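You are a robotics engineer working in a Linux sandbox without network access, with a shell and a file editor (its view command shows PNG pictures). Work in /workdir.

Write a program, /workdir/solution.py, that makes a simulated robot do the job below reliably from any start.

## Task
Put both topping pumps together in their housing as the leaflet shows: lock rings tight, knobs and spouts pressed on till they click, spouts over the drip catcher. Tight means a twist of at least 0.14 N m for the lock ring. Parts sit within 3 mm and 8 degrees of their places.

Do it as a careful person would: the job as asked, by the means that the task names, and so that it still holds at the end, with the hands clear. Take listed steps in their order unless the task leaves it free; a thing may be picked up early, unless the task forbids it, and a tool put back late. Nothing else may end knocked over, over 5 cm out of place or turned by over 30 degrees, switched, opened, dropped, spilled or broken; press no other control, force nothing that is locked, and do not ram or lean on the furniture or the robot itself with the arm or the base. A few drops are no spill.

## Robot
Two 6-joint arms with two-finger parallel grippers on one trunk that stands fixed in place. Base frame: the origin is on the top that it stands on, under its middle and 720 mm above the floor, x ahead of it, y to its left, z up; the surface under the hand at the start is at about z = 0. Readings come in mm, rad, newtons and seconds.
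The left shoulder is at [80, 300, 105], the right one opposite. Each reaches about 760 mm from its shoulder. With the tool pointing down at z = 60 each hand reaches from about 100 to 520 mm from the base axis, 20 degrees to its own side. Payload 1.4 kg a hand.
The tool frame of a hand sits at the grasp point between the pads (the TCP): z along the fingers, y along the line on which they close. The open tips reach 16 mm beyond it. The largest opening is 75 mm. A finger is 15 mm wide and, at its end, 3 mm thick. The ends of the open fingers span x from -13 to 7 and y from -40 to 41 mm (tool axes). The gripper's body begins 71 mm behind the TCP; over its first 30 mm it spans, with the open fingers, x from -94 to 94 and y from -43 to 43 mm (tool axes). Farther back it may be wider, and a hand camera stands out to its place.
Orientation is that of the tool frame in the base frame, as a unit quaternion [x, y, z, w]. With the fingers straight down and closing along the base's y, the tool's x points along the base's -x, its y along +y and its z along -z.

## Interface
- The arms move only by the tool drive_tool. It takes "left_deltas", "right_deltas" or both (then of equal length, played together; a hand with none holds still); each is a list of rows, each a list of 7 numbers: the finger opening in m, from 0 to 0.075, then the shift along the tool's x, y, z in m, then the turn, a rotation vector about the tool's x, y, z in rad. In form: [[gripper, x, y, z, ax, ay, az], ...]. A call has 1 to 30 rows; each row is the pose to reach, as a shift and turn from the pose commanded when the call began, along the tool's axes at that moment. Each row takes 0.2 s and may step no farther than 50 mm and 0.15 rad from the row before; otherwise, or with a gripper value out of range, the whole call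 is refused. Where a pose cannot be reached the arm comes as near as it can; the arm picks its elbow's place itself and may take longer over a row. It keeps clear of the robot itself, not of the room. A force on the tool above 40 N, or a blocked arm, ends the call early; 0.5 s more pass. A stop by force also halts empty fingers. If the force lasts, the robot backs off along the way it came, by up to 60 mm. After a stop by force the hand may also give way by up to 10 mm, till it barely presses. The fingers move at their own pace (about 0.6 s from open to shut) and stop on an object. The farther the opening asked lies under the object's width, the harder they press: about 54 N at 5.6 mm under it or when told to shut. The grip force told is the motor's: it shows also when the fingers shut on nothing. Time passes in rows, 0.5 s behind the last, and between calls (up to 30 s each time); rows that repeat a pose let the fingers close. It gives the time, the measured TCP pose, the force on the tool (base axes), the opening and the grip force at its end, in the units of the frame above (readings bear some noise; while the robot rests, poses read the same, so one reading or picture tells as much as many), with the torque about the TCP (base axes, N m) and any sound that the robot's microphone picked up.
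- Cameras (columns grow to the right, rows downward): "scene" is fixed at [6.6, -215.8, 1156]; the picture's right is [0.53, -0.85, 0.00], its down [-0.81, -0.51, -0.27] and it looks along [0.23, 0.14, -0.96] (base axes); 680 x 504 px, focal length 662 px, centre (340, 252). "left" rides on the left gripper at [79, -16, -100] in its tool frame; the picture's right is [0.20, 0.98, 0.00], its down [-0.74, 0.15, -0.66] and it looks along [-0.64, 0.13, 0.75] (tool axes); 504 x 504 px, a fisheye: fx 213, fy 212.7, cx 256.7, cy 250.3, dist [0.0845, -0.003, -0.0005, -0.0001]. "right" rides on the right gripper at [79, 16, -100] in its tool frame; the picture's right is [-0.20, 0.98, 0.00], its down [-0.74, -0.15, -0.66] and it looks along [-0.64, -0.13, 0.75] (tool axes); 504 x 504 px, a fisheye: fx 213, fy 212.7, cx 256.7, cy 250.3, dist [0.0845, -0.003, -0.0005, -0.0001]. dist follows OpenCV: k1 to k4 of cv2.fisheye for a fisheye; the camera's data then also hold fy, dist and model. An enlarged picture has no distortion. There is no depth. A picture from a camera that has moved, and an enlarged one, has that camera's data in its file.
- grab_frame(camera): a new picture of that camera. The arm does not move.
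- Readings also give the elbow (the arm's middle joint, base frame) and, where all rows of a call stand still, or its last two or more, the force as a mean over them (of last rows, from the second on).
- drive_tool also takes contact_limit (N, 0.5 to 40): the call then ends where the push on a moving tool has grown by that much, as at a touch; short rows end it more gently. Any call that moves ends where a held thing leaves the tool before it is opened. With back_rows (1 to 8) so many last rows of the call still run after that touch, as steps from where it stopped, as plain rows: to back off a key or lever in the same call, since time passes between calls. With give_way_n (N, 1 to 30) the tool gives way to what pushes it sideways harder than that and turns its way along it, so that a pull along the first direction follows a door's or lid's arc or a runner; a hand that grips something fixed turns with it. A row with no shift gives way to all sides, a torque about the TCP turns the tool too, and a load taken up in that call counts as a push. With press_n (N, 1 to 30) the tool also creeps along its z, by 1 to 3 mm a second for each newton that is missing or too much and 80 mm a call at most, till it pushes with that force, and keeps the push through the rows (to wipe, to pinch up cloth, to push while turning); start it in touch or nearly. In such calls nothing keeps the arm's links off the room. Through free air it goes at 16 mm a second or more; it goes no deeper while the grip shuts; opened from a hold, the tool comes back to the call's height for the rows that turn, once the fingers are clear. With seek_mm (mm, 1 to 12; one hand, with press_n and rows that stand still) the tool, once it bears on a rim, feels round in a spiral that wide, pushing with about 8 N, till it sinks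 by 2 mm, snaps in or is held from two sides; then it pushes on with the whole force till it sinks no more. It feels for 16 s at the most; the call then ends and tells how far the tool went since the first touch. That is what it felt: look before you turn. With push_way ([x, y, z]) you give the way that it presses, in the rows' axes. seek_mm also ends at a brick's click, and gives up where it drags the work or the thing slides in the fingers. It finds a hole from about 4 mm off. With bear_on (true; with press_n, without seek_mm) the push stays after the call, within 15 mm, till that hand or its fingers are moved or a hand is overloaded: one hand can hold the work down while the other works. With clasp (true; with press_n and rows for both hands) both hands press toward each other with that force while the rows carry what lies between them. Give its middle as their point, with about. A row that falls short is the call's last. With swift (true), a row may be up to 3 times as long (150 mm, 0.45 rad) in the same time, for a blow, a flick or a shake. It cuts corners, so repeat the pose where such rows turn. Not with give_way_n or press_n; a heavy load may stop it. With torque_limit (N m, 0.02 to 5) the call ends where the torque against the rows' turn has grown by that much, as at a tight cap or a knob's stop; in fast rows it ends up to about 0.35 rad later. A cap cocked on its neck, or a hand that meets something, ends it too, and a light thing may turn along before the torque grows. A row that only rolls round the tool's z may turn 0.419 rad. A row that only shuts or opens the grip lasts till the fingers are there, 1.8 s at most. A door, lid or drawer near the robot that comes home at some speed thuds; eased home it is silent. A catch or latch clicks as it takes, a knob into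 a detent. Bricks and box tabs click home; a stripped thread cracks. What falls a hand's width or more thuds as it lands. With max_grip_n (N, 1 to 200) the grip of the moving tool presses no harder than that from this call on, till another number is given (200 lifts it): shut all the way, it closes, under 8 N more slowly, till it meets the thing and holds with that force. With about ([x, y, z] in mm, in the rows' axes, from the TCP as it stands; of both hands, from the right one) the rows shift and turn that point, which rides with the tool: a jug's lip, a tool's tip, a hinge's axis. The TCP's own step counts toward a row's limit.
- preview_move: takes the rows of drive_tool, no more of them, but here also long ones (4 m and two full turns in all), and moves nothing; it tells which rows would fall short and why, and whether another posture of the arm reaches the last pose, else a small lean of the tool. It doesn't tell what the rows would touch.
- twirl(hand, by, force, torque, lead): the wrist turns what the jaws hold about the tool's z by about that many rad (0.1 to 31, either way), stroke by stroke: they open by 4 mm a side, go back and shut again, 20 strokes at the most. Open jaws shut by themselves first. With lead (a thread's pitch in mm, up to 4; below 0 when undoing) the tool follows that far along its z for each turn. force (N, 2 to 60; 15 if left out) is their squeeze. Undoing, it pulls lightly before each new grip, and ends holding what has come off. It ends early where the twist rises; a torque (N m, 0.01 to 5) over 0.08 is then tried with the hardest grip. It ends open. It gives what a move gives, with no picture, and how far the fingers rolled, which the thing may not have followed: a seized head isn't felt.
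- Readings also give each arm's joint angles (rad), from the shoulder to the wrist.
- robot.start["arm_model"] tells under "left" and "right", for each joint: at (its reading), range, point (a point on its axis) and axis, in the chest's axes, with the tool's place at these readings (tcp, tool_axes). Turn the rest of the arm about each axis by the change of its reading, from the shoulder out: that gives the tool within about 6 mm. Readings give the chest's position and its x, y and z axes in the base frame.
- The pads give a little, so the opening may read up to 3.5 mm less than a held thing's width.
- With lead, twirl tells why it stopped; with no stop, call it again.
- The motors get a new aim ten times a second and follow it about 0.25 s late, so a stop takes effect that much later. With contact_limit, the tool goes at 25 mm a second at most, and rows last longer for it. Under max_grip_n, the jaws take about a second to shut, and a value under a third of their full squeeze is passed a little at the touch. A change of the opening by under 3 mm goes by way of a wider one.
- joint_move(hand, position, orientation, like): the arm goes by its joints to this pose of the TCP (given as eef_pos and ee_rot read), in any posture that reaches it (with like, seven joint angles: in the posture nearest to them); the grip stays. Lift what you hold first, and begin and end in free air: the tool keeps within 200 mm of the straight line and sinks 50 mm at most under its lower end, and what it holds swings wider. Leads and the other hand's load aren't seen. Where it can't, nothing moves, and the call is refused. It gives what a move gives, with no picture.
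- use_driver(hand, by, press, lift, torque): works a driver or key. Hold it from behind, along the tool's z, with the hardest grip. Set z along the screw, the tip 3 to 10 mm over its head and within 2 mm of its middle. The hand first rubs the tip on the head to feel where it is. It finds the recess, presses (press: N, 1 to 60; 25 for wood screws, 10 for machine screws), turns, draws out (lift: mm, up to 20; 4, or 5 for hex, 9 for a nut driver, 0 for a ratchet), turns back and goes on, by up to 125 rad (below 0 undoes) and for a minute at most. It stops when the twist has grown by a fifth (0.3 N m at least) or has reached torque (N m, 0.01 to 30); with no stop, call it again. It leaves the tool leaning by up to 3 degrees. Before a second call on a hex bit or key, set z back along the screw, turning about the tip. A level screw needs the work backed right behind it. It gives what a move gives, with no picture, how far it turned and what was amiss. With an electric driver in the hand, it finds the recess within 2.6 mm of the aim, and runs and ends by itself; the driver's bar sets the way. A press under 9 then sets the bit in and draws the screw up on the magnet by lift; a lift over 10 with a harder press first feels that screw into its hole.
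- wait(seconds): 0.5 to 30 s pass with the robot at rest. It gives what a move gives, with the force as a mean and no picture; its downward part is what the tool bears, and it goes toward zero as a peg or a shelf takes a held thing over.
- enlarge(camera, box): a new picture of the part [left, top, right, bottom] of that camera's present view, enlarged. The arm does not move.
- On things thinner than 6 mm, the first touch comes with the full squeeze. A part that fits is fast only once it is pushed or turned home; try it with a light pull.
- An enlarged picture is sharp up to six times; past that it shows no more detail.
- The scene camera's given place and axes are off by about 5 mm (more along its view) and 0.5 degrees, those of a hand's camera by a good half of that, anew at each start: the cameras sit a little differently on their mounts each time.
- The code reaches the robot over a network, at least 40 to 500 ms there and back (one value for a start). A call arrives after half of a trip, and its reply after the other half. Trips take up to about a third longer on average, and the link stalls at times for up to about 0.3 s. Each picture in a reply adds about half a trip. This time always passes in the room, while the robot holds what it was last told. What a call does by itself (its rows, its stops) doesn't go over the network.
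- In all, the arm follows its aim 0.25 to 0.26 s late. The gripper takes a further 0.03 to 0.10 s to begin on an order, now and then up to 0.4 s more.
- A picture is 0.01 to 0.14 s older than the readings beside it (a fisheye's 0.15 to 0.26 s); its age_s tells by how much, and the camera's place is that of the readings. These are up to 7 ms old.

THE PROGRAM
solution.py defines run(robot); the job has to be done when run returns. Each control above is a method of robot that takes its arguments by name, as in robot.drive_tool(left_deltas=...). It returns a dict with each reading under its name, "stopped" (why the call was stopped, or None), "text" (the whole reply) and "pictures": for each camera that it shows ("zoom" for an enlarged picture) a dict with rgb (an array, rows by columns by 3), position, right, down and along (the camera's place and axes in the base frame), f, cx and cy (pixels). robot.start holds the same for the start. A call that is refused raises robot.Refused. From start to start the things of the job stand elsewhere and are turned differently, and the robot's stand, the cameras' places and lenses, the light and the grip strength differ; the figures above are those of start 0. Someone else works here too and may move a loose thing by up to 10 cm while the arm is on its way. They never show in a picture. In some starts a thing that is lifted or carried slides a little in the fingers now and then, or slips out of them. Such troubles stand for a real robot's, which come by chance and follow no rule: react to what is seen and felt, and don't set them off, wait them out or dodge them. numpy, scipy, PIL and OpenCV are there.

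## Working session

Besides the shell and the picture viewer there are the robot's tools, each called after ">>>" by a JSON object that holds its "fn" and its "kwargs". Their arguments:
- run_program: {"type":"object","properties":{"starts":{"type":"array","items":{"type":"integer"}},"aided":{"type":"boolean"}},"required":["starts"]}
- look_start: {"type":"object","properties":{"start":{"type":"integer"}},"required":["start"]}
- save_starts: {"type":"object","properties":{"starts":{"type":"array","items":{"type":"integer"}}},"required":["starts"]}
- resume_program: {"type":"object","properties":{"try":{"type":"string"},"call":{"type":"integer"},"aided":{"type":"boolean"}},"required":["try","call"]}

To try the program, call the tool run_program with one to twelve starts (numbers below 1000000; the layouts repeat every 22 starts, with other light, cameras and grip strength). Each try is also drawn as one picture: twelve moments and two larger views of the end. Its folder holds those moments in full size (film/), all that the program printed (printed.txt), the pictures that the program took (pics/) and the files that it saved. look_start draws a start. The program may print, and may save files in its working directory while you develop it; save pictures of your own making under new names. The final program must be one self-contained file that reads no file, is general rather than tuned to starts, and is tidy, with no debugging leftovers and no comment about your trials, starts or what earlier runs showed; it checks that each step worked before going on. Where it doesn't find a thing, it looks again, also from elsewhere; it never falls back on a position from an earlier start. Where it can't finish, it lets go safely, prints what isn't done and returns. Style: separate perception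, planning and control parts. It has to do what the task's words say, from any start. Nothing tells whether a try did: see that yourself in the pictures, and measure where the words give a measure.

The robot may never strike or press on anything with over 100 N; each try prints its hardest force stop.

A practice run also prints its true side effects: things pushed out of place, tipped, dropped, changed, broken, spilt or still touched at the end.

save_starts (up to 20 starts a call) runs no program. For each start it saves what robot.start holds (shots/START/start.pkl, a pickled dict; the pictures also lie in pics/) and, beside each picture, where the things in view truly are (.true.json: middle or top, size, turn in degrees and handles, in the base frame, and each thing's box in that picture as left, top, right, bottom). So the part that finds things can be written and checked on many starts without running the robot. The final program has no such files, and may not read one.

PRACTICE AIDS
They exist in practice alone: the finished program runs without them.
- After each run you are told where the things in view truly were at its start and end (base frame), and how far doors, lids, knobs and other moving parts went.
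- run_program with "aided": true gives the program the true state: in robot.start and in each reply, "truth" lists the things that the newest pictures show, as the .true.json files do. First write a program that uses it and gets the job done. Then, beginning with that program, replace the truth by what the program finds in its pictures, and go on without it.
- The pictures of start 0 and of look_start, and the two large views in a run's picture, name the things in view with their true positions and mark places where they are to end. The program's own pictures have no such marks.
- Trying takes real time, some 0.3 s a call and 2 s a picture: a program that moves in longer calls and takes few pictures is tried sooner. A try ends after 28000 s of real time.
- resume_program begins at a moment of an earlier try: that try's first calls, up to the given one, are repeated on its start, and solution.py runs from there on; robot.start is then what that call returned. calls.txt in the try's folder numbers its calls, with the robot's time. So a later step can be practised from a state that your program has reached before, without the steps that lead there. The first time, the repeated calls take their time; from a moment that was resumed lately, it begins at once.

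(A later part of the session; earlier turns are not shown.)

```bash
cd /workdir && cat harness.py; cat lg.py; cat rl.py | head -80
```

```text
"dev harness: logs, checkpoints. cfg.json: until (kind or 'survey'), resume (checkpoint path), extra (module with go(job,W))"
import sys,os,time,pickle,json,traceback,io,shutil,numpy as np
import sol
from sol import *
np.set_printoptions(suppress=True,linewidth=200,precision=1)
NAME={'housing':'pump housing','catcher':'drip catcher','jar':'pump jar','body':'pump body','ball':'valve ball','spring':'return spring','plunger':'plunger','ring':'lock ring','brown knob':'pump knob','red knob':'pump knob','spout':'spout'}
LOG=None;DEPTH=0;W=None;JOB=None
def log(*a): print(f'{W.n:4d} {W.t:6.1f}'+' '*DEPTH,*a,file=LOG,flush=True)
def slim(r):
    r=dict(r);r['pictures']={k:dict(p,rgb=cv2.imencode('.png',np.asarray(p['rgb']))[1].tobytes()) for k,p in r.get('pictures',{}).items()};return r
class Wrap:
    def __init__(s,robot,start=None,n=0):
        s._r=robot;s.Refused=robot.Refused;s.start=start or robot.start;s.n=n;s.t=0;s.f=open('calls.pkl','wb');s.truth=robot.start.get('truth') or []
        pickle.dump((n,'start',{},s.start),s.f)
    def __getattr__(s,name):
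        def call(**kw):
            try: r=getattr(s._r,name)(**kw)
            except s.Refused as e: log('REFUSED',name,e);raise
            s.n+=1;s.t=r.get('time_s',s.t);pickle.dump((s.n,name,kw,slim(r)),s.f);s.f.flush()
            s.truth=r.get('truth') or []
            if name not in('grab_frame','enlarge'):
                for h in HANDS:
                    if h+'_deltas' in kw or kw.get('hand')==h:
                        o={k:v for k,v in kw.items() if 'deltas' not in k}
                        snd=[l for l in r['text'].split('\n') if not l.startswith(('left_','right_','left joints allow','right joints allow','time_s','chest','truth')) and l.strip()]
                        log('.',h[0],len(kw.get(h+'_deltas',[])),o or '',np.array(r[h+'_eef_pos']),'F',np.array(r.get(h+'_mean force',r[h+'_ft_force'])),'T',r[h+'_ft_torque'],'w',r[h+'_width'],r['stopped'] or '',' | '.join(snd)[:300])
            return r
        return call
def true_of(t):
    c=[u for u in W.truth if u['name']==NAME.get(t.kind)]
    if c:
        u=min(c,key=lambda u:norm(u['centre']-t.middle))
        if norm(u['centre']-t.middle)<60: return u
def gauge(world):
    "planar motion that takes truth into the world frame"
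    P=[(t.middle,np.array(u['centre'])) for t in world.things if not t.hand and t.kind!='spout' for u in [true_of(t)] if u]
    if len(P)<3: return np.eye(4)
    a,b=map(np.array,zip(*P));w=np.ones(len(a))
    for k in range(8):
        ma,mb=w@a/w.sum(),w@b/w.sum();A,B=a-ma,b-mb
        G=shift(*ma[:2])@turn(Z,np.arctan2(w@(B[:,0]*A[:,1]-B[:,1]*A[:,0]),w@(A*B)[:,:2].sum(1)))@shift(*-mb[:2])
        w=1/(1+(norm(carry(G,b)-a,axis=1)/2)**2)
    return G
def errors(world,least=0):
    G=gauge(world);out=[]
    for t in world.things:
        u=true_of(t)
        if u:
            e=t.middle-carry(G,np.array([u['centre']]))[0];d=np.degrees(lean(t.pose))
            if t.hand or norm(e)>least: out.append(f"{'*'*bool(t.hand)}{t.kind} {e} {d:.0f}/{u['tilt']}")
        elif not least or t.hand: out.append(f"{t.kind} @{t.middle.round()} {np.degrees(lean(t.pose)):.0f}")
    return '; '.join(out)
def show(a):
    if isinstance(a,Move): return f"<{a.part.kind} {a.hand} from {a.part.middle.round()} to {a.place.pose[:3,3].round()} w{a.grasp['width']} g{a.grasp['pose'][:3,3]} gz{a.grasp['pose'][:3,2]} tilt {180-np.degrees(lean(a.take)):.0f}/{180-np.degrees(lean(a.give)):.0f}>"
    if isinstance(a,(Thing,Step)): return a.kind
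    if isinstance(a,np.ndarray): return str(a[:3,3] if a.shape==(4,4) else a) if a.size<17 else '..'
    return str(a) if isinstance(a,(str,int,float,bool,np.number,np.bool_)) else '_'
class Saver(pickle.Pickler):
    def persistent_id(s,o):
        if isinstance(o,Wrap): return 'robot'
        if isinstance(o,Detector): return 'det'
        if isinstance(o,np.ndarray) and o.dtype==np.uint8 and o.ndim==3: return o.shape
class Loader(pickle.Unpickler):
    def persistent_load(s,k): return W if k=='robot' else Detector() if k=='det' else np.broadcast_to(np.uint8(0),k)
def load(path): return Loader(open(path,'rb')).load()
def checkpoint(job): Saver(open(f'ck{W.n}.pkl','wb')).dump(job)
def trace(cls,name,before=None,after=None):
    f=getattr(cls,name,None)
    if not f: return
    def g(self,*a,**k):
        global DEPTH
        if before: before(self)
        log(name,*map(show,a));DEPTH+=1;t0=time.process_time()
        try: r=f(self,*a,**k)
        except Setback as e:
            if not getattr(e,'told',0): log('SETBACK',e);e.told=1
            raise
        finally: DEPTH-=1
        if after: after(self,r)
        if isinstance(r,(bool,np.bool_,float,str)) and r is not True: log('->',name,r)
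        return r
    setattr(cls,name,g)
def dump_view(world,v):
    pickle.dump(dict(call=v.call,cam=v.camera,pose=v.pose,n=sum(len(i) for i,j in v.matches.values()),opening=v.width,tools=v.tools,mount=world.cameras[v.camera].mount if v.camera!='scene' else None,
        things=[(t.kind,t.pose if t in world.things and t.since<=v.number and not t.hand else p,h,f) for t,p,h,f in v.snap]+[(t.kind,t.pose,None,t.fitted) for t in world.things if t.since<=v.number and all(t is not s[0] for s in v.snap)]),VF);VF.flush()
def instrument():
    for n in 'travel back_off inspect search post_watcher take let_go align set_down put_in insert check_seat recover clear_hands press_home stroke lower approach'.split()+CFG.get('trace',[]): trace(Assembly,n)
    def snap(s,views):
        for v in views: v.snap=[(t,t.pose,t.hand,t.fitted) for t in s.world.things]
        log('seen',[f'{v.camera[0]}{sum(len(i) for i,j in v.matches.values())}' for v in views],errors(s.world,3))
    trace(Assembly,'look',after=snap)
    def done(s,r):
        if 'leaflet' in s.world.missing() and CFG.get('hack'):
            m=np.mean([t.middle for t in s.world.things if 'board' in t.kind],0);t=Thing('leaflet',shift(m[0]+260,m[1])@turn(Z,-PI/2),s.world.count);s.world.things.append(t);s.world.memory=s.world.memory.extended([t])
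        log('survey',to_step(gauge(s.world))*[1,1,1,1e3,1e3,1e3],errors(s.world),'MISSING',s.world.missing());checkpoint(s)
        if CFG.get('until')=='survey': raise Stop
    trace(Assembly,'survey',after=done)
    trace(Assembly,'make_move',before=checkpoint);trace(Assembly,'tighten',before=checkpoint);trace(Assembly,'point_spout',before=checkpoint)
    for n in CFG.get('ck',[]): trace(Assembly,n,before=checkpoint)
    f=Assembly.persist
    def persist(s,kind,*a):
        if kind==CFG.get('until'): raise Stop
        return f(s,kind,*a)
    Assembly.persist=persist
    if 'steps' in CFG: STEPS[:]=[replace(s,sides=tuple(x for x in s.sides if x in CFG.get('sides',(-1,0,1)))) for s in STEPS if s.kind in CFG['steps']]
    av=World.add_view
    def add_view(w,*a,**k):
        v=av(w,*a,**k);v.call=W.n;v.snap=[(t,t.pose,t.hand,t.fitted) for t in w.things if w.count>40];v.tools={h:(JOB.rig.joints(h),JOB.rig.width(h)) for h in HANDS};v.width=None if v.camera=='scene' else JOB.rig.width(v.camera);return v
    World.add_view=add_view
    rm=World.remember
    def remember(w,keep=0):
        for v in w.views[:len(w.views)-keep]*(len(w.views)>keep): dump_view(w,v)
        rm(w,keep)
    World.remember=remember
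    pm=sol.plan_move
    def plan(*a,**k):
        t0=time.process_time();m=pm(*a,**k);log('plan',show(m),f'{time.process_time()-t0:.1f}s');return m
    sol.plan_move=plan
class Stop(Exception): pass
def run(robot):
    global LOG,W,CFG,VF,JOB
    CFG=json.load(open('/workdir/cfg.json'));LOG=open('log.txt','w');VF=open('views.pkl','wb');instrument()
    if CFG.get('resume'):
        p='/workdir/runs/'+CFG['resume'];W=Wrap(robot,pickle.load(open(os.path.dirname(p)+'/calls.pkl','rb'))[3],int(p.split('/ck')[1][:-4]));JOB=job=load(p);job.rig.reading={**job.rig.reading,**robot.start};Assembly.survey=lambda s:None
    else: W=Wrap(robot);JOB=job=Assembly(W)
    if 'patience' in CFG: Assembly.PATIENCE=CFG['patience']
    try:
        if CFG.get('extra'): __import__(CFG['extra']).go(job,W,log)
        else: job.assemble()
    except Stop: pass
    except Exception: traceback.print_exc(file=LOG);print(traceback.format_exc().splitlines()[-1])
    try:
        if CFG.get('until')!='survey': job.recover();job.persist('hands',job.clear_hands)
    except Exception: traceback.print_exc(file=LOG)
    job.world.remember();log('END cpu',time.process_time(),len(job.fitted));print('done',len(job.done),'fitted',len(job.fitted),'missing',job.world.missing())
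"lg.py RUN FROM TO [kinds]: condensed log"
import sys,re;from rl import rundir
a,b=int(sys.argv[2]),int(sys.argv[3]);kinds=sys.argv[4:];cur=''
for l in open(rundir(sys.argv[1])+'/log.txt'):
    m=re.match(r'\s*(\d+)\s+([\d.]+)(.*)',l)
    if not m:
        if a<=n<=b and not re.match(r'\s*[~^]+$',l): print(l.rstrip()[:150])
        continue
    n=int(m[1]);t=m[3].strip()
    if t.startswith('make_move'): cur=t[10:].split(' _')[0]
    if not a<=n<=b or t.startswith(('look','travel','post_w','back_off','make_move','recover')): continue
    if t.startswith('seen'):
        h,r=t.split(']',1);t=h.replace("'",'').replace(',','')+'] '+'; '.join(x.strip() for x in r.split(';') if '*' in x or any(x.strip().startswith(k) for k in kinds+[cur]))
    if t.startswith(('take','put_in','align','check_seat','set_down','press_home','insert','lower','approach')): t=re.sub('<.*>','',t)
    if t.startswith('.') and 'T' not in kinds: t=re.sub(r' T \[.*?\]','',t)
    t=re.sub(r'; the commanded.*|.push_way.: \[.*?\]','',t)
    print(n,re.sub(r'\[ ','[',re.sub(' +',' ',t)))
"loading of harness runs"
import os;os.environ.setdefault('OPENBLAS_NUM_THREADS','1')
import pickle,glob,numpy as np,cv2,sys
from PIL import Image
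def stream(f):
    f=open(f,'rb')
    while 1:
        try: yield pickle.load(f)
        except Exception: return
def rundir(run): return sorted(glob.glob(f'/workdir/runs/{run.replace(":","_start")}'))[-1]
def calls(run): return {c[0]:c for c in stream(rundir(run)+'/calls.pkl')}
def pic(run,c):
    k,p=list(c[3]['pictures'].items())[0];return dict(p,rgb=cv2.imdecode(np.frombuffer(p['rgb'],'u1'),1))
def draw(p,det,v=None,s=1.4,names=False):
    import sol
    V=sol.View(0,'',p,det,None,None);im=cv2.resize(p['rgb'],None,fx=s,fy=s,interpolation=cv2.INTER_CUBIC);P=lambda p:tuple(np.round(((p+.5)*s-.5)*16).astype(int).tolist())
    for d,x in zip(V.seen,sol.pixels_of(p,V.seen['ray'])):
        cv2.circle(im,P(x),22,(0,255,0) if d['trust']>.5 else(255,160,0),-1,cv2.LINE_AA,4)
        if names: cv2.putText(im,str(d['mark']),tuple((x*s+2).astype(int).tolist()),0,.35,(255,0,0))
    for kind,pose,h,f in v['things'] if v else []:
        X=sol.carry(np.linalg.inv(v['pose'])@pose,sol.SHAPES[kind].marks)
        for x in sol.pixels_of(p,X[sol.in_picture(p,X)]): cv2.circle(im,P(x),64,(255,0,255),1,cv2.LINE_AA,4)
    return im
if __name__=='__main__':
    "rl.py RUN call... [-n names] [-p plain] [-s=scale]"
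    import sol;from mont import mont
    run=sys.argv[1];C=calls(run);V={v['call']:v for v in stream(rundir(run)+'/views.pkl')};det=sol.Detector();N=[min(k for k in C if k>=int(a) and C[k][1] in('grab_frame','enlarge')) for a in sys.argv[2:] if a[0]!='-']
    s=([float(a[3:]) for a in sys.argv if a[:3]=='-s=']+[1.2])[0]
    ims=[cv2.resize(pic(run,C[n])['rgb'],None,fx=s,fy=s,interpolation=cv2.INTER_CUBIC) if '-p' in sys.argv else draw(pic(run,C[n]),det,V.get(n),s,'-n' in sys.argv) for n in N]
    mont(ims,'/tmp/m.png',min(len(ims),2 if len(ims)==4 else 3),labels=N)
```

```bash
cd /workdir && grep -n "SETBACK\|make_move\|plan " runs/017_start75/log.txt | cut -c1-190 | head -60
```

```text
23:  37   49.4 make_move jar
24:  37   49.4  plan <jar right from [ 422. -523.   58.] to [ 342. -276.   12.] w58.0 g[ 0.  0. 86.] gz[ 0.   0.3 -0.9] tilt 20/20> 0.2s
58:  56   97.4 make_move jar
59:  56   97.4  plan <jar right from [417.  75.  58.] to [ 342. -173.   12.] w58.0 g[ 0.  0. 86.] gz[ 0.   0.6 -0.8] tilt 38/38> 0.1s
96:  77  128.9 make_move body
97:  77  128.9  plan <body right from [ 380. -413.   65.] to [ 358. -276.   26.] w33.5 g[ -2.1  -2.1 109.2] gz[ 0.4  0.4 -0.9] tilt 30/30> 0.3s
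144: 106  175.2 make_move body
145: 106  175.2  plan <body right from [349. 193.  57.] to [ 358. -172.   26.] w33.5 g[  3.   -3.  108.2] gz[-0.5  0.5 -0.7] tilt 45/45> 0.1s
189: 131  212.8 make_move ball
190: 131  212.8  plan <ball right from [ 165. -378.    8.] to [ 358. -275.  140.] w16.0 g[-0.  0. 20.] gz[ 0.  0. -1.] tilt 0/12> 0.4s
223: 149  245.8 make_move ball
224: 149  245.8  plan <ball right from [ 448. -127.    7.] to [ 359. -172.  140.] w16.0 g[-0.  0. 20.] gz[ 0.  0. -1.] tilt 12/25> 0.1s
263: 173  281.8 make_move spring
264: 173  281.8  plan <spring right from [247.  84.  44.] to [ 358. -276.  114.] w23.5 g[ 0.  0. 58.] gz[ 0.3  0.  -0.9] tilt 20/20> 1.2s
304: 198  321.2 make_move spring
305: 198  321.2  plan <spring right from [  24. -469.   35.] to [ 360. -173.  114.] w23.5 g[ 0.  0. 58.] gz[ 0.3  0.  -0.9] tilt 20/20> 0.4s
370: 247  398.9      SETBACK the spring slid in the fingers
372: 247  398.9 make_move spring
373: 247  398.9  plan <spring right from [ 358. -171.  185.] to [ 360. -171.  114.] w23.2 g[ 5.6  0.6 61.6] gz[ 0.4  0.  -0.9] tilt 23/23> 0.3s
434: 299  450.8      SETBACK the spring slid in the fingers
436: 299  450.8 make_move spring
437: 299  450.8  plan <spring right from [ 358. -172.  186.] to [ 358. -171.  114.] w23.2 g[11.9  1.9 58.7] gz[ 0.5  0.  -0.9] tilt 28/29> 0.3s
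496: 346  502.8    SETBACK it didn't go in
498: 346  502.8 make_move spring
499: 346  502.8  plan <spring right from [ 358. -170.  185.] to [ 358. -171.  114.] w23.2 g[12.3  1.3 54.7] gz[ 0.5  0.  -0.9] tilt 30/30> 0.4s
558: 393  553.5    SETBACK it didn't go in
560: 393  553.5 make_move spring
561: 393  553.5  plan <spring right from [ 359. -169.  185.] to [ 358. -171.  114.] w23.2 g[12.6  0.5 53.7] gz[ 0.5  0.  -0.9] tilt 31/30> 0.4s
617: 436  602.0    SETBACK it didn't go in
619: 436  602.0 make_move spring
620: 436  602.0  plan <spring right from [ 358. -170.  185.] to [ 358. -171.  114.] w23.2 g[17.   0.9 52.1] gz[ 0.5  0.  -0.8] tilt 33/33> 0.4s
676: 479  649.4    SETBACK it didn't go in
678: 479  649.4 make_move spring
679: 479  649.4  plan <spring right from [ 360. -171.  187.] to [ 359. -172.  114.] w23.2 g[20.4  1.7 49.2] gz[ 0.6  0.  -0.8] tilt 37/36> 0.4s
717: 505  676.4      SETBACK the spring slid in the fingers
723:    self.persist(step.kind, self.make_move, step)
```

```bash
cd /workdir && python3 lg.py 017:75 106 247 body | cut -c1-210; python3 rl.py 017:75 128 129 130 214 215 216 -s=1
```

```text
106 seen [s12 l22 r38] 
106 plan <body right from [349. 193. 57.] to [358. -172. 26.] w33.5 g[3. -3. 108.2] gz[-0.5 0.5 -0.7] tilt 45/45> 0.1s
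107 . l 8 [170.2 90.5 262.8] F [0.8 0.7 -0.7] w 75.2
107 take 
107 approach 
108 . r 18 [341.1 156.4 150.5] F [1.5 4.3 1.9] w 60.4
109 seen [r9] 
110 . r 6 [361.3 189.7 110.8] F [-0.8 -2.1 -0.6] w 60.4
111 seen [r8] 
112 . r 3 [362.7 191.5 110.2] F [-0.4 -2.1 -0.4] w 60.4
113 seen [r6] 
114 . r 1 {'max_grip_n': 50} [363.9 191.1 110.4] F [-0.4 -0.6 0.2] w 32.2
115 . r 6 [364.2 189.2 150.7] F [-0.6 -0.5 -3.9] w 32.2
115 put_in body -1
116 . r 14 [356.8 -177.5 227.7] F [-0.9 -0.5 -4.2] w 32.2
116 insert 98.0 18.0
116 lower 98.0 18.0 _
116 align 98.0
119 seen [s18 l19 r15] *body [-0.5 0. -0.3] 1/0
120 . r 8 [357.6 -176.6 205.8] F [0.6 0.3 -3.3] w 32.2
121 . r 8 [356.5 -175.2 146.7] F [1.5 -0.7 -1.5] w 32.2
121 -> lower -1.8133464519156632
121 insert 18.0 -1.5
121 lower 18.0 -1.5 _
121 align 18.0
124 seen [s13 l20 r11] *body [-0.9 -0.3 0.1] 1/0
125 . r 8 [355.8 -175.9 130.7] F [0.1 -0.3 0. ] w 32.2
125 -> lower 1.8716148147353806
125 let_go body
126 . r 3 [355.6 -176.3 130.3] F [-2. 0.2 1.5] w 32.2
127 . r 1 [355.3 -175.8 130.4] F [-0.2 -0.1 -0. ] w 59.9
128 . r 6 [331.7 -204.4 164.4] F [-0.7 0.2 -1.8] w 59.9
128 check_seat body -1 right
131 seen [s20 l24 r26] 
131 plan <ball right from [165. -378. 8.] to [358. -275. 140.] w16.0 g[-0. 0. 20.] gz[0. 0. -1.] tilt 0/12> 0.4s
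132 . l 15 [439.3 -119.1 269.5] F [-0.1 0.3 0.3] w 75.2
132 take 
132 approach 
133 . r 25 [161.1 -375.6 75.7] F [0.3 0. 0.7] w 43.1
134 seen [r17] 
135 . r 6 [157.3 -375.7 20. ] F [0.4 0.2 0.4] w 43.1
136 seen [r12] 
137 . r 1 {'max_grip_n': 20} [156.6 -375.4 18.9] F [0.2 -0.2 0.2] w 14.5
138 . r 5 [156.1 -374.4 60.6] F [0.1 1. -0.7] w 14.5
138 put_in ball 1
139 . r 20 [350.4 -275.9 167.9] F [0.1 0.7 0.2] w 14.5
139 insert 10 0
139 lower 10 0 _
139 align 10
142 seen [s24 l21 r36] *ball [-1.5 -1.9 -0.2] 13/13
143 . r 5 [351.7 -277. 157.6] F [0.5 0.5 0.6] w 14.5
143 -> lower 0.21728689348628905
143 let_go ball
144 . r 2 [351.8 -276.5 156.1] F [0. -0.1 -0.1] w 14.5
145 . r 1 [352.3 -277.1 156.7] F [0.1 -0.1 0.4] w 42.6 heard: thud
146 . r 6 [341.1 -277.5 207. ] F [0.2 0.1 -0.6] w 42.6
146 check_seat ball 1 right
149 seen [s27 l21 r41] 
149 plan <ball right from [448. -127. 7.] to [359. -172. 140.] w16.0 g[-0. 0. 20.] gz[0. 0. -1.] tilt 12/25> 0.1s
150 . l 5 [422.9 -11.9 274.9] F [3.5 -2. 2.4] w 75.2
150 take 
150 approach 
151 . r 9 [431.6 -126.9 72.3] F [3.7 1.6 0.5] w 34.9
152 seen [r8] 
153 . r 6 [441.2 -127. 21. ] F [-4.1 -1.6 0.2] w 34.9
154 seen [r3] 
155 . r 3 [441.7 -130.4 18.9] F [-0.7 0. -0.4] w 34.9
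156 seen [r3] 
157 . r 1 {'max_grip_n': 20} [441.2 -129.7 17.5] F [0.1 0.2 0.1] w 14.8
158 . r 5 [440.1 -130.7 57.2] F [0.5 0.1 -0.7] w 14.8
158 put_in ball -1
159 . r 15 [354.7 -176.8 168.9] F [0.5 0.6 0. ] w 14.8
159 insert 10 0
159 lower 10 0 _
159 align 10
162 seen [s18 l24 r30] *ball [0.5 0.5 1.5] 25/13
163 . r 3 [351.6 -177.7 164.9] F [0.2 0.8 -0.1] w 14.8
166 seen [s19 l23 r29] *ball [0.8 0.3 2.2] 25/13
167 . r 5 [349.6 -177. 153.2] F [0.9 0. -0.1] w 14.8
167 -> lower -0.39514519976262363
167 let_go ball
168 . r 2 [350.4 -178.2 151.7] F [-3.1 0. -2.7] w 14.8
169 . r 1 [350.8 -177.6 151.7] F [-0.2 0.2 0.2] w 17.7 heard: thud
170 . r 6 [337.5 -187.6 193.9] F [1.5 0.2 -3. ] w 17.7
170 check_seat ball -1 right
173 seen [s16 l18 r27] body [15.2 8.3 -41.8] 0/0; ball [14. 10.4 -41.9] 0/158
173 plan <spring right from [247. 84. 44.] to [358. -276. 114.] w23.5 g[0. 0. 58.] gz[0.3 0. -0.9] tilt 20/20> 1.2s
174 . l 5 [443.1 -27.9 303.1] F [-0.5 1.2 0.2] w 75.2
174 take 
174 approach 
175 . r 19 [242.7 59.2 123.4] F [-1. -1.2 -0.8] w 50.1
176 seen [r14] body [25.3 -3.4 -8.8] 0/0
177 . r 6 [245.9 81. 73.7] F [0.2 0.4 0. ] w 50.1
178 seen [r11] body [25.3 -3.4 -8.8] 0/0
179 . r 3 [246.2 80.4 69. ] F [-1.5 -3.2 -1.3] w 50.1
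180 seen [r12] body [25.3 -3.4 -8.8] 0/0
181 . r 1 {'max_grip_n': 20} [246.9 80.3 66.8] F [-0. -0.1 -0.1] w 23.5
182 . r 5 [247.4 79.1 107.2] F [1.1 2.5 0.5] w 23.5
182 put_in spring 1
183 . r 26 [353.9 -274.3 207.3] F [-0.7 0.5 0. ] w 23.5
183 insert 36 0
183 lower 36 0 _
183 align 36
186 seen [s23 l17 r27] body [25.2 -3.2 -8.8] 0/0; *spring [0.4 -0. 0.6] 1/1
187 . r 3 [353.2 -276.2 204.2] F [1.5 0.3 0.9] w 23.5
190 seen [s24 l16 r28] body [25.3 -3.3 -8.8] 0/0; *spring [-1.7 -0.2 -0.3] 2/2
191 . r 8 [354.4 -277.8 183.6] F [0.3 -1.1 0.3] w 23.5
192 . r 4 [353.9 -277.6 167.4] F [1.4 -0.3 0.9] w 23.5
192 -> lower -0.5836850145647077
192 let_go spring
193 . r 2 [353.9 -276.9 167.4] F [-2. -0.9 -1.2] w 23.5
194 . r 1 [353.9 -276.9 167.3] F [-1. -0.1 -0.2] w 51.3
195 . r 6 [337.1 -279.8 217.8] F [-1.2 -0.9 -0.4] w 51.3
195 check_seat spring 1 right
198 seen [s24 l16 r30] body [25.3 -3.3 -8.8] 0/0
198 plan <spring right from [24. -469. 35.] to [360. -173. 114.] w23.5 g[0. 0. 58.] gz[0.3 0. -0.9] tilt 20/20> 0.4s
198 take 
198 approach 
199 . r 22 [32.5 -450.1 111.1] F [1.4 0.1 -0.6] w 51.3
200 seen [r3] body [25.3 -3.3 -8.8] 0/0
201 . r 6 [18.4 -462.8 60.4] F [0.3 -0.6 0.7] w 51.3
202 seen [r2] body [25.3 -3.3 -8.8] 0/0
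203 . r 1 {'max_grip_n': 20} [18.1 -462.5 59. ] F [0. -0.1 -0.2] w 23.2
204 . r 5 [18.2 -462.1 101.8] F [0.2 1. -1.5] w 23.2
204 put_in spring -1
205 . r 27 [358.7 -176.7 206.6] F [-1.1 0.3 -0.1] w 23.2
205 insert 36 0
205 lower 36 0 _
205 align 36
208 seen [s17 l13 r21] body [25.2 -3.4 -8.8] 0/0; *spring [0.9 1.1 0.9] 0/0
209 . r 7 [358. -176.4 192.9] F [0.4 0.2 6.2] w 23.2
209 -> lower 24.037220690815758
210 . r 4 [358.2 -176.3 205.1] F [-1.5 -0.9 -0.8] w 23.2
210 lower 36 0 _
210 align 36
213 seen [s17 l13 r20] body [25.2 -3.4 -8.8] 0/0; *spring [1.4 1.3 0.9] 1/0
214 . r 8 [358.9 -176.2 192.6] F [0.8 0.7 4.6] w 23.2
214 -> lower 23.45963062475181
215 . r 4 [358.4 -176. 205.2] F [0.3 -0.5 0.4] w 23.2
215 lower 36 0 _
215 align 36
218 seen [s17 l12 r20] body [24.2 -3.5 -8.8] 0/0; *spring [1.9 1.1 1. ] 1/1
219 . r 8 [360.7 -175.8 192.1] F [0.4 -0.2 2.6] w 23.0
220 . r 1 {'press_n': 5, 'seek_mm': 5, } [361.8 -179.7 187.5] F [1.8 0.4 6.7] w 22.5 the right tool went since the first touch: [2.3, -3.0, -3.4]
221 . r 29 {'contact_limit': 0.5} [364.6 -177.8 189.7] F [-0.4 0.1 0.8] w 22.5 stopped in row 2 (right hand): the force on the tool changed by as much as was asked
221 -> lower 21.15314606000274
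222 . r 3 [361.2 -179.4 201.8] F [-1.1 -0.1 -0.7] w 22.5
222 lower 36 0 _
222 align 36
225 seen [s14 l12 r19] body [25.2 -2.5 -8.8] 0/0; *spring [6.7 2.1 -3.9] 8/15
226 . r 6 [358.8 -177.5 204.9] F [-0.6 -0.3 -0.8] w 22.5
229 seen [s16 l12 r22] body [25.2 -2.5 -8.8] 0/0; *spring [4.1 1.6 -5. ] 1/23
230 . r 3 [361.7 -175.3 206.3] F [1.4 0.1 0.4] w 22.5
233 seen [s17 l12 r19] body [24.9 -0.6 -8.9] 0/0; *spring [2.1 1. -6.8] 2/22
234 . r 3 [361.7 -172.2 207.8] F [3.8 1.3 2.3] w 22.5
237 seen [s13 l12 r19] body [24.9 -0.4 -8.9] 0/0; *spring [1.8 0.9 -5.7] 1/21
238 . r 7 [360.3 -170.3 187.5] F [0.6 -0.4 0.5] w 22.5
239 . r 4 [359.5 -169.9 178.3] F [2.5 0.6 4.9] w 22.5
239 -> lower 6.355794481033797
240 . r 5 [358.6 -170.2 208.2] F [-1.1 -1.2 -1.7] w 22.5
240 lower 36 0 _
240 align 36
243 seen [s12 l12 r21] body [24.9 -0.4 -8.9] 0/0; *spring [1.2 0.7 -6. ] 1/20
244 . r 3 [361.8 -171.5 208.5] F [-1.3 0.1 -1.4] w 22.5
247 seen [s13 l12 r19] body [24.9 -0.4 -8.9] 1/0; *spring [1.4 -0.7 -7.2] 1/20
247 SETBACK the spring slid in the fingers
247 plan <spring right from [358. -171. 185.] to [360. -171. 114.] w23.2 g[5.6 0.6 61.6] gz[0.4 0. -0.9] tilt 23/23> 0.3s
247 put_in spring -1
```

View /tmp/m.png

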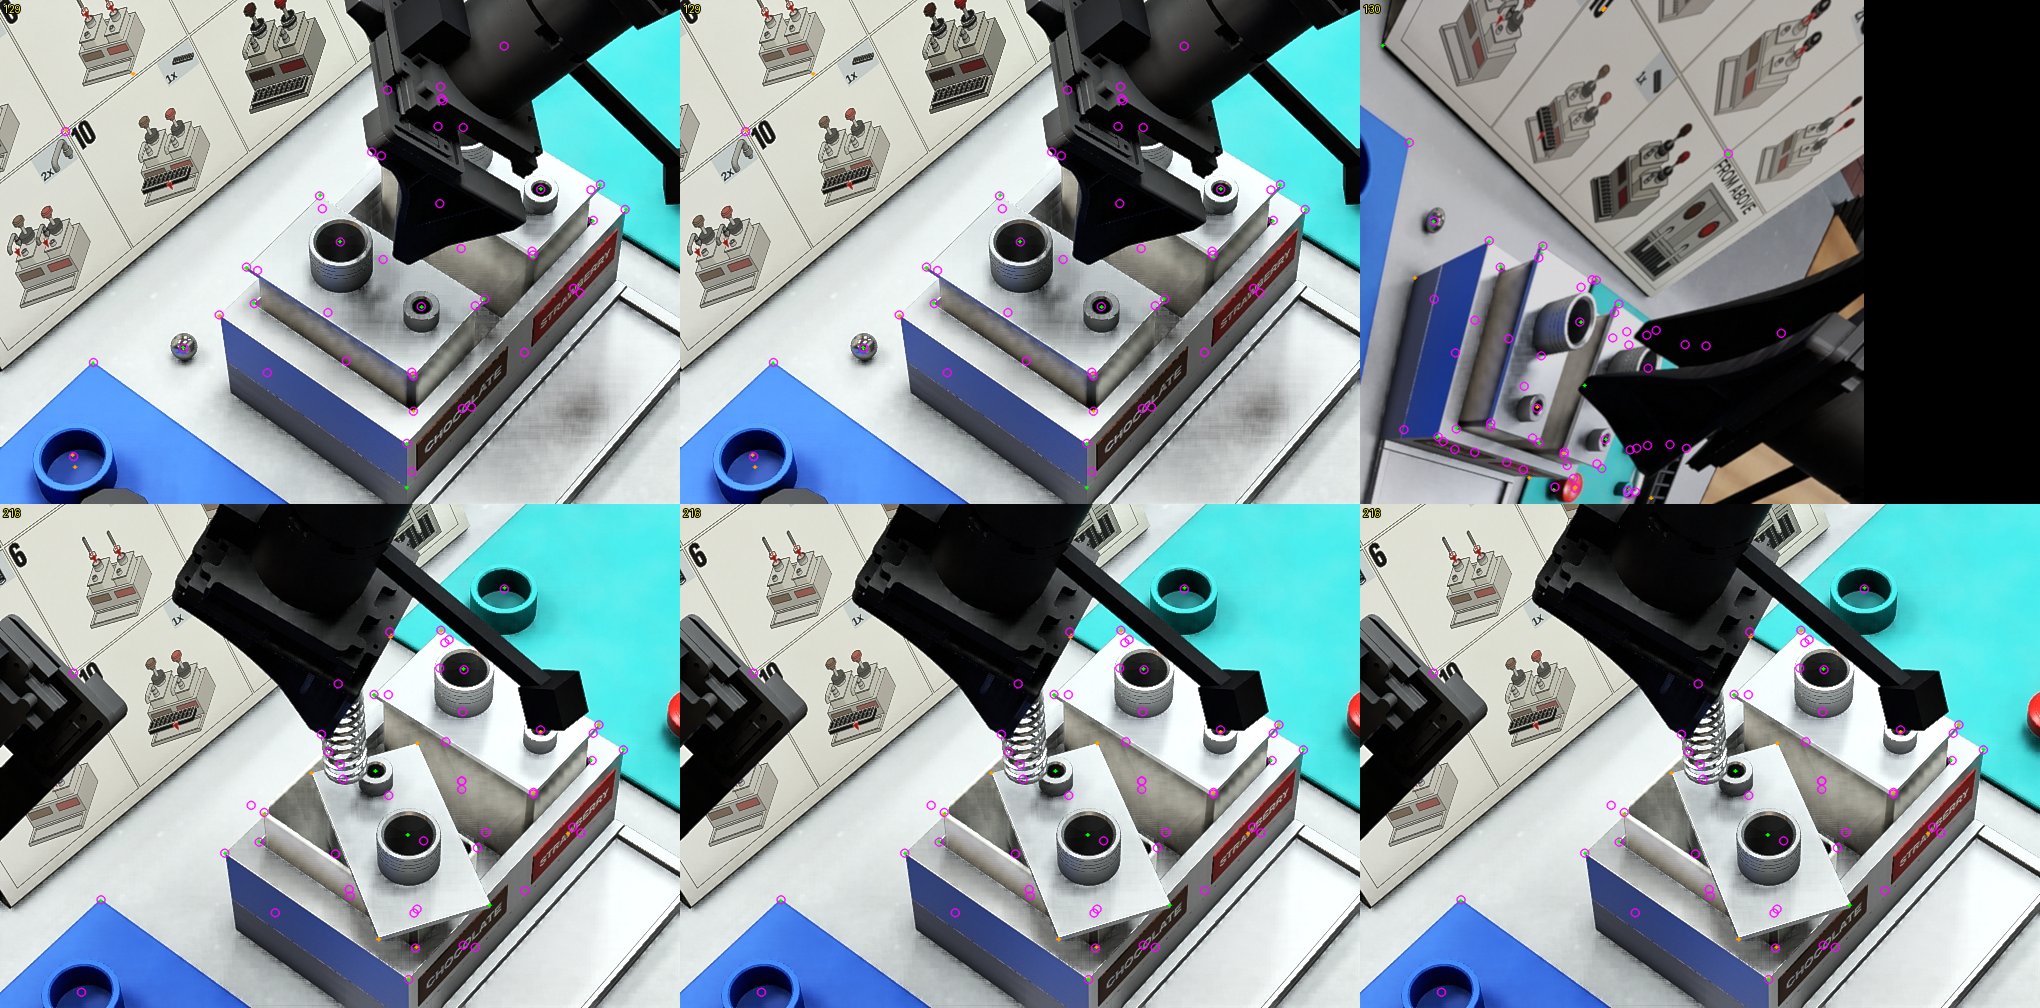

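```bash
cd /workdir && grep -n "SETBACK\|tighten" runs/017_start80/log.txt | cut -c1-150; n=$(grep -n "tighten" runs/017_start80/log.txt | head -1 | cut -d: -f1); tail -n +$n runs/017_start80/log.txt | grep "torque_limit\|-> stroke\|max_grip\|seek" | sed 's/  */ /g' | cut -c1-230 | head -40
```

```text
50:  49   68.2      SETBACK the jar slid in the fingers
180: 120  153.9   SETBACK stopped in row 6 (right hand): the held thing left the tool; the commanded pose is now the measured one
594: 381  449.2 tighten ring -1
644: 419  559.9   SETBACK stopped in row 17 (right hand): the held thing left the tool; the commanded pose is now the measured one
648: 420  561.7 tighten ring -1
663: 429  576.8   SETBACK stopped in row 14 (right hand): the held thing left the tool; the commanded pose is now the measured one
667: 430  578.6 tighten ring -1
681: 438  594.1   SETBACK stopped in row 20 (right hand): the held thing left the tool; the commanded pose is now the measured one
685: 439  595.9 tighten ring -1
699: 447  610.0   SETBACK stopped in row 13 (right hand): the held thing left the tool; the commanded pose is now the measured one
703: 448  611.8 tighten ring -1
717: 456  625.3   SETBACK stopped in row 12 (right hand): the held thing left the tool; the commanded pose is now the measured one
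721: 457  627.1 tighten ring -1
735: 465  641.3   SETBACK stopped in row 13 (right hand): the held thing left the tool; the commanded pose is now the measured one
739: 466  643.1 tighten ring -1
753: 474  656.8   SETBACK stopped in row 12 (right hand): the held thing left the tool; the commanded pose is now the measured one
 386 458.2 . r 1 {'max_grip_n': 20} [345.8 23. 155.5] F [-1. -0.5 -0.3] T [-0.01, 0.02, -0.05] w 46.2 
 387 465.9 . r 30 {'torque_limit': 0.25} [339.8 20.7 154.2] F [ 0.9 -1.8 1.4] T [0.3, 0.02, 0.09] w 46.0 
 391 473.8 . r 1 {'max_grip_n': 20} [344.1 20.8 156. ] F [-0.9 -0.6 0.1] T [0.0, -0.08, -0.03] w 46.0 
 392 480.2 . r 30 {'torque_limit': 0.25} [343.2 19.4 155.1] F [-0.1 0.5 0.2] T [0.15, 0.09, -0.02] w 45.5 stopped in row 21 (right hand): the torque grew by the amount asked; the commanded pose is now the measured one stopped in r
 396 487.1 . r 1 {'max_grip_n': 20} [344.1 21.5 156.6] F [-0.7 -0.3 0.3] T [0.12, -0.06, -0.03] w 46.1 
 397 494.8 . r 30 {'torque_limit': 0.25} [341.9 19.2 157. ] F [-0.9 -2.6 1.5] T [0.31, 0.03, 0.02] w 45.1 
 401 502.6 . r 1 {'max_grip_n': 20} [344.9 20.5 155.5] F [-0.1 0.1 0.7] T [0.05, -0.06, 0.0] w 47.2 
 402 511.6 . r 30 {'torque_limit': 0.25} [341.3 20. 156.4] F [-0.4 -3. 2.3] T [0.25, -0.07, 0.07] w 46.4 
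 406 519.9 . r 1 {'max_grip_n': 20} [345.1 21.8 156.5] F [-2.3 -1.7 -0.3] T [0.13, -0.08, -0.03] w 45.4 
 407 528.5 . r 30 {'torque_limit': 0.25} [343.4 18.7 156.8] F [ 0.1 -0.6 3.2] T [0.27, -0.08, 0.02] w 45.3 
 411 536.3 . r 1 {'max_grip_n': 20} [345.3 20.3 156.6] F [-0.6 -0.6 0.3] T [0.08, -0.03, -0.02] w 46.5 
 412 544.9 . r 30 {'torque_limit': 0.25} [350.2 14.1 153.7] F [ 2.8 -1.3 3.1] T [0.12, 0.0, 0.2] w 43.2 
 416 552.7 . r 1 {'max_grip_n': 20} [345.4 19.8 156.9] F [0.6 0.5 0.9] T [-0.01, -0.01, 0.0] w 46.7 
 417 557.8 . r 30 {'torque_limit': 0.25} [360.8 32.7 156.4] F [-1.8 -4. -3.3] T [0.06, -0.04, 0.05] w 16.8 stopped in row 17 (right hand): the held thing left the tool; the commanded pose is now the measured one stopped in row 17 
 426 571.4 . r 1 {'max_grip_n': 20} [342.5 21.2 152.1] F [-0.8 -0.3 0.7] T [0.05, 0.0, 0.04] w 45.5 
 427 574.7 . r 30 {'torque_limit': 0.25} [354.8 39.1 155.6] F [0.6 0. 0.8] T [0.05, -0.04, 0.04] w 17.7 stopped in row 14 (right hand): the held thing left the tool; the commanded pose is now the measured one stopped in row 14 (ri
 435 586.4 . r 1 {'max_grip_n': 25} [343.6 18.6 149.3] F [-1.3 -0.8 0.4] T [0.03, -0.04, -0.03] w 46.1 
 436 592.0 . r 30 {'torque_limit': 0.25} [365.5 34.1 153.7] F [2.6 2.3 1.7] T [0.0, -0.01, 0.0] w 0.0 stopped in row 20 (right hand): the held thing left the tool; the commanded pose is now the measured one stopped in row 20 (righ
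 444 604.1 . r 1 {'max_grip_n': 25} [341.8 21.4 151.4] F [0.5 0.3 0.9] T [0.0, -0.04, 0.02] w 45.2 
 445 607.9 . r 30 {'torque_limit': 0.25} [352.3 40.4 155.3] F [3.5 1.8 3.1] T [0.0, 0.03, 0.06] w 7.4 stopped in row 13 (right hand): the held thing left the tool; the commanded pose is now the measured one stopped in row 13 (righ
 453 620.0 . r 1 {'max_grip_n': 30} [342.8 21.5 155.1] F [-1.1 -0.6 0.6] T [-0.11, 0.05, 0.04] w 45.0 
 454 623.2 . r 30 {'torque_limit': 0.25} [352.5 40.8 160. ] F [-2.8 -1.8 -1.2] T [-0.04, -0.09, -0.03] w 4.1 stopped in row 12 (right hand): the held thing left the tool; the commanded pose is now the measured one stopped in row 1
 462 635.3 . r 1 {'max_grip_n': 30} [343.7 21.3 151.6] F [-1. -0.3 0. ] T [0.02, -0.08, -0.05] w 45.4 
 463 638.7 . r 30 {'torque_limit': 0.25} [351.2 41.4 154.8] F [3.2 2.3 1.4] T [-0.02, 0.02, 0.02] w 4.4 stopped in row 13 (right hand): the held thing left the tool; the commanded pose is now the measured one stopped in row 13 (ri
 471 651.3 . r 1 {'max_grip_n': 35} [342.4 21.4 152. ] F [-2. -1.4 -0.5] T [0.0, -0.06, -0.02] w 45.3 
 472 654.7 . r 30 {'torque_limit': 0.25} [353.8 41.7 158. ] F [-1.6 0.7 0.2] T [0.1, -0.02, -0.03] w 2.4 stopped in row 12 (right hand): the held thing left the tool; the commanded pose is now the measured one stopped in row 12 (r
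```

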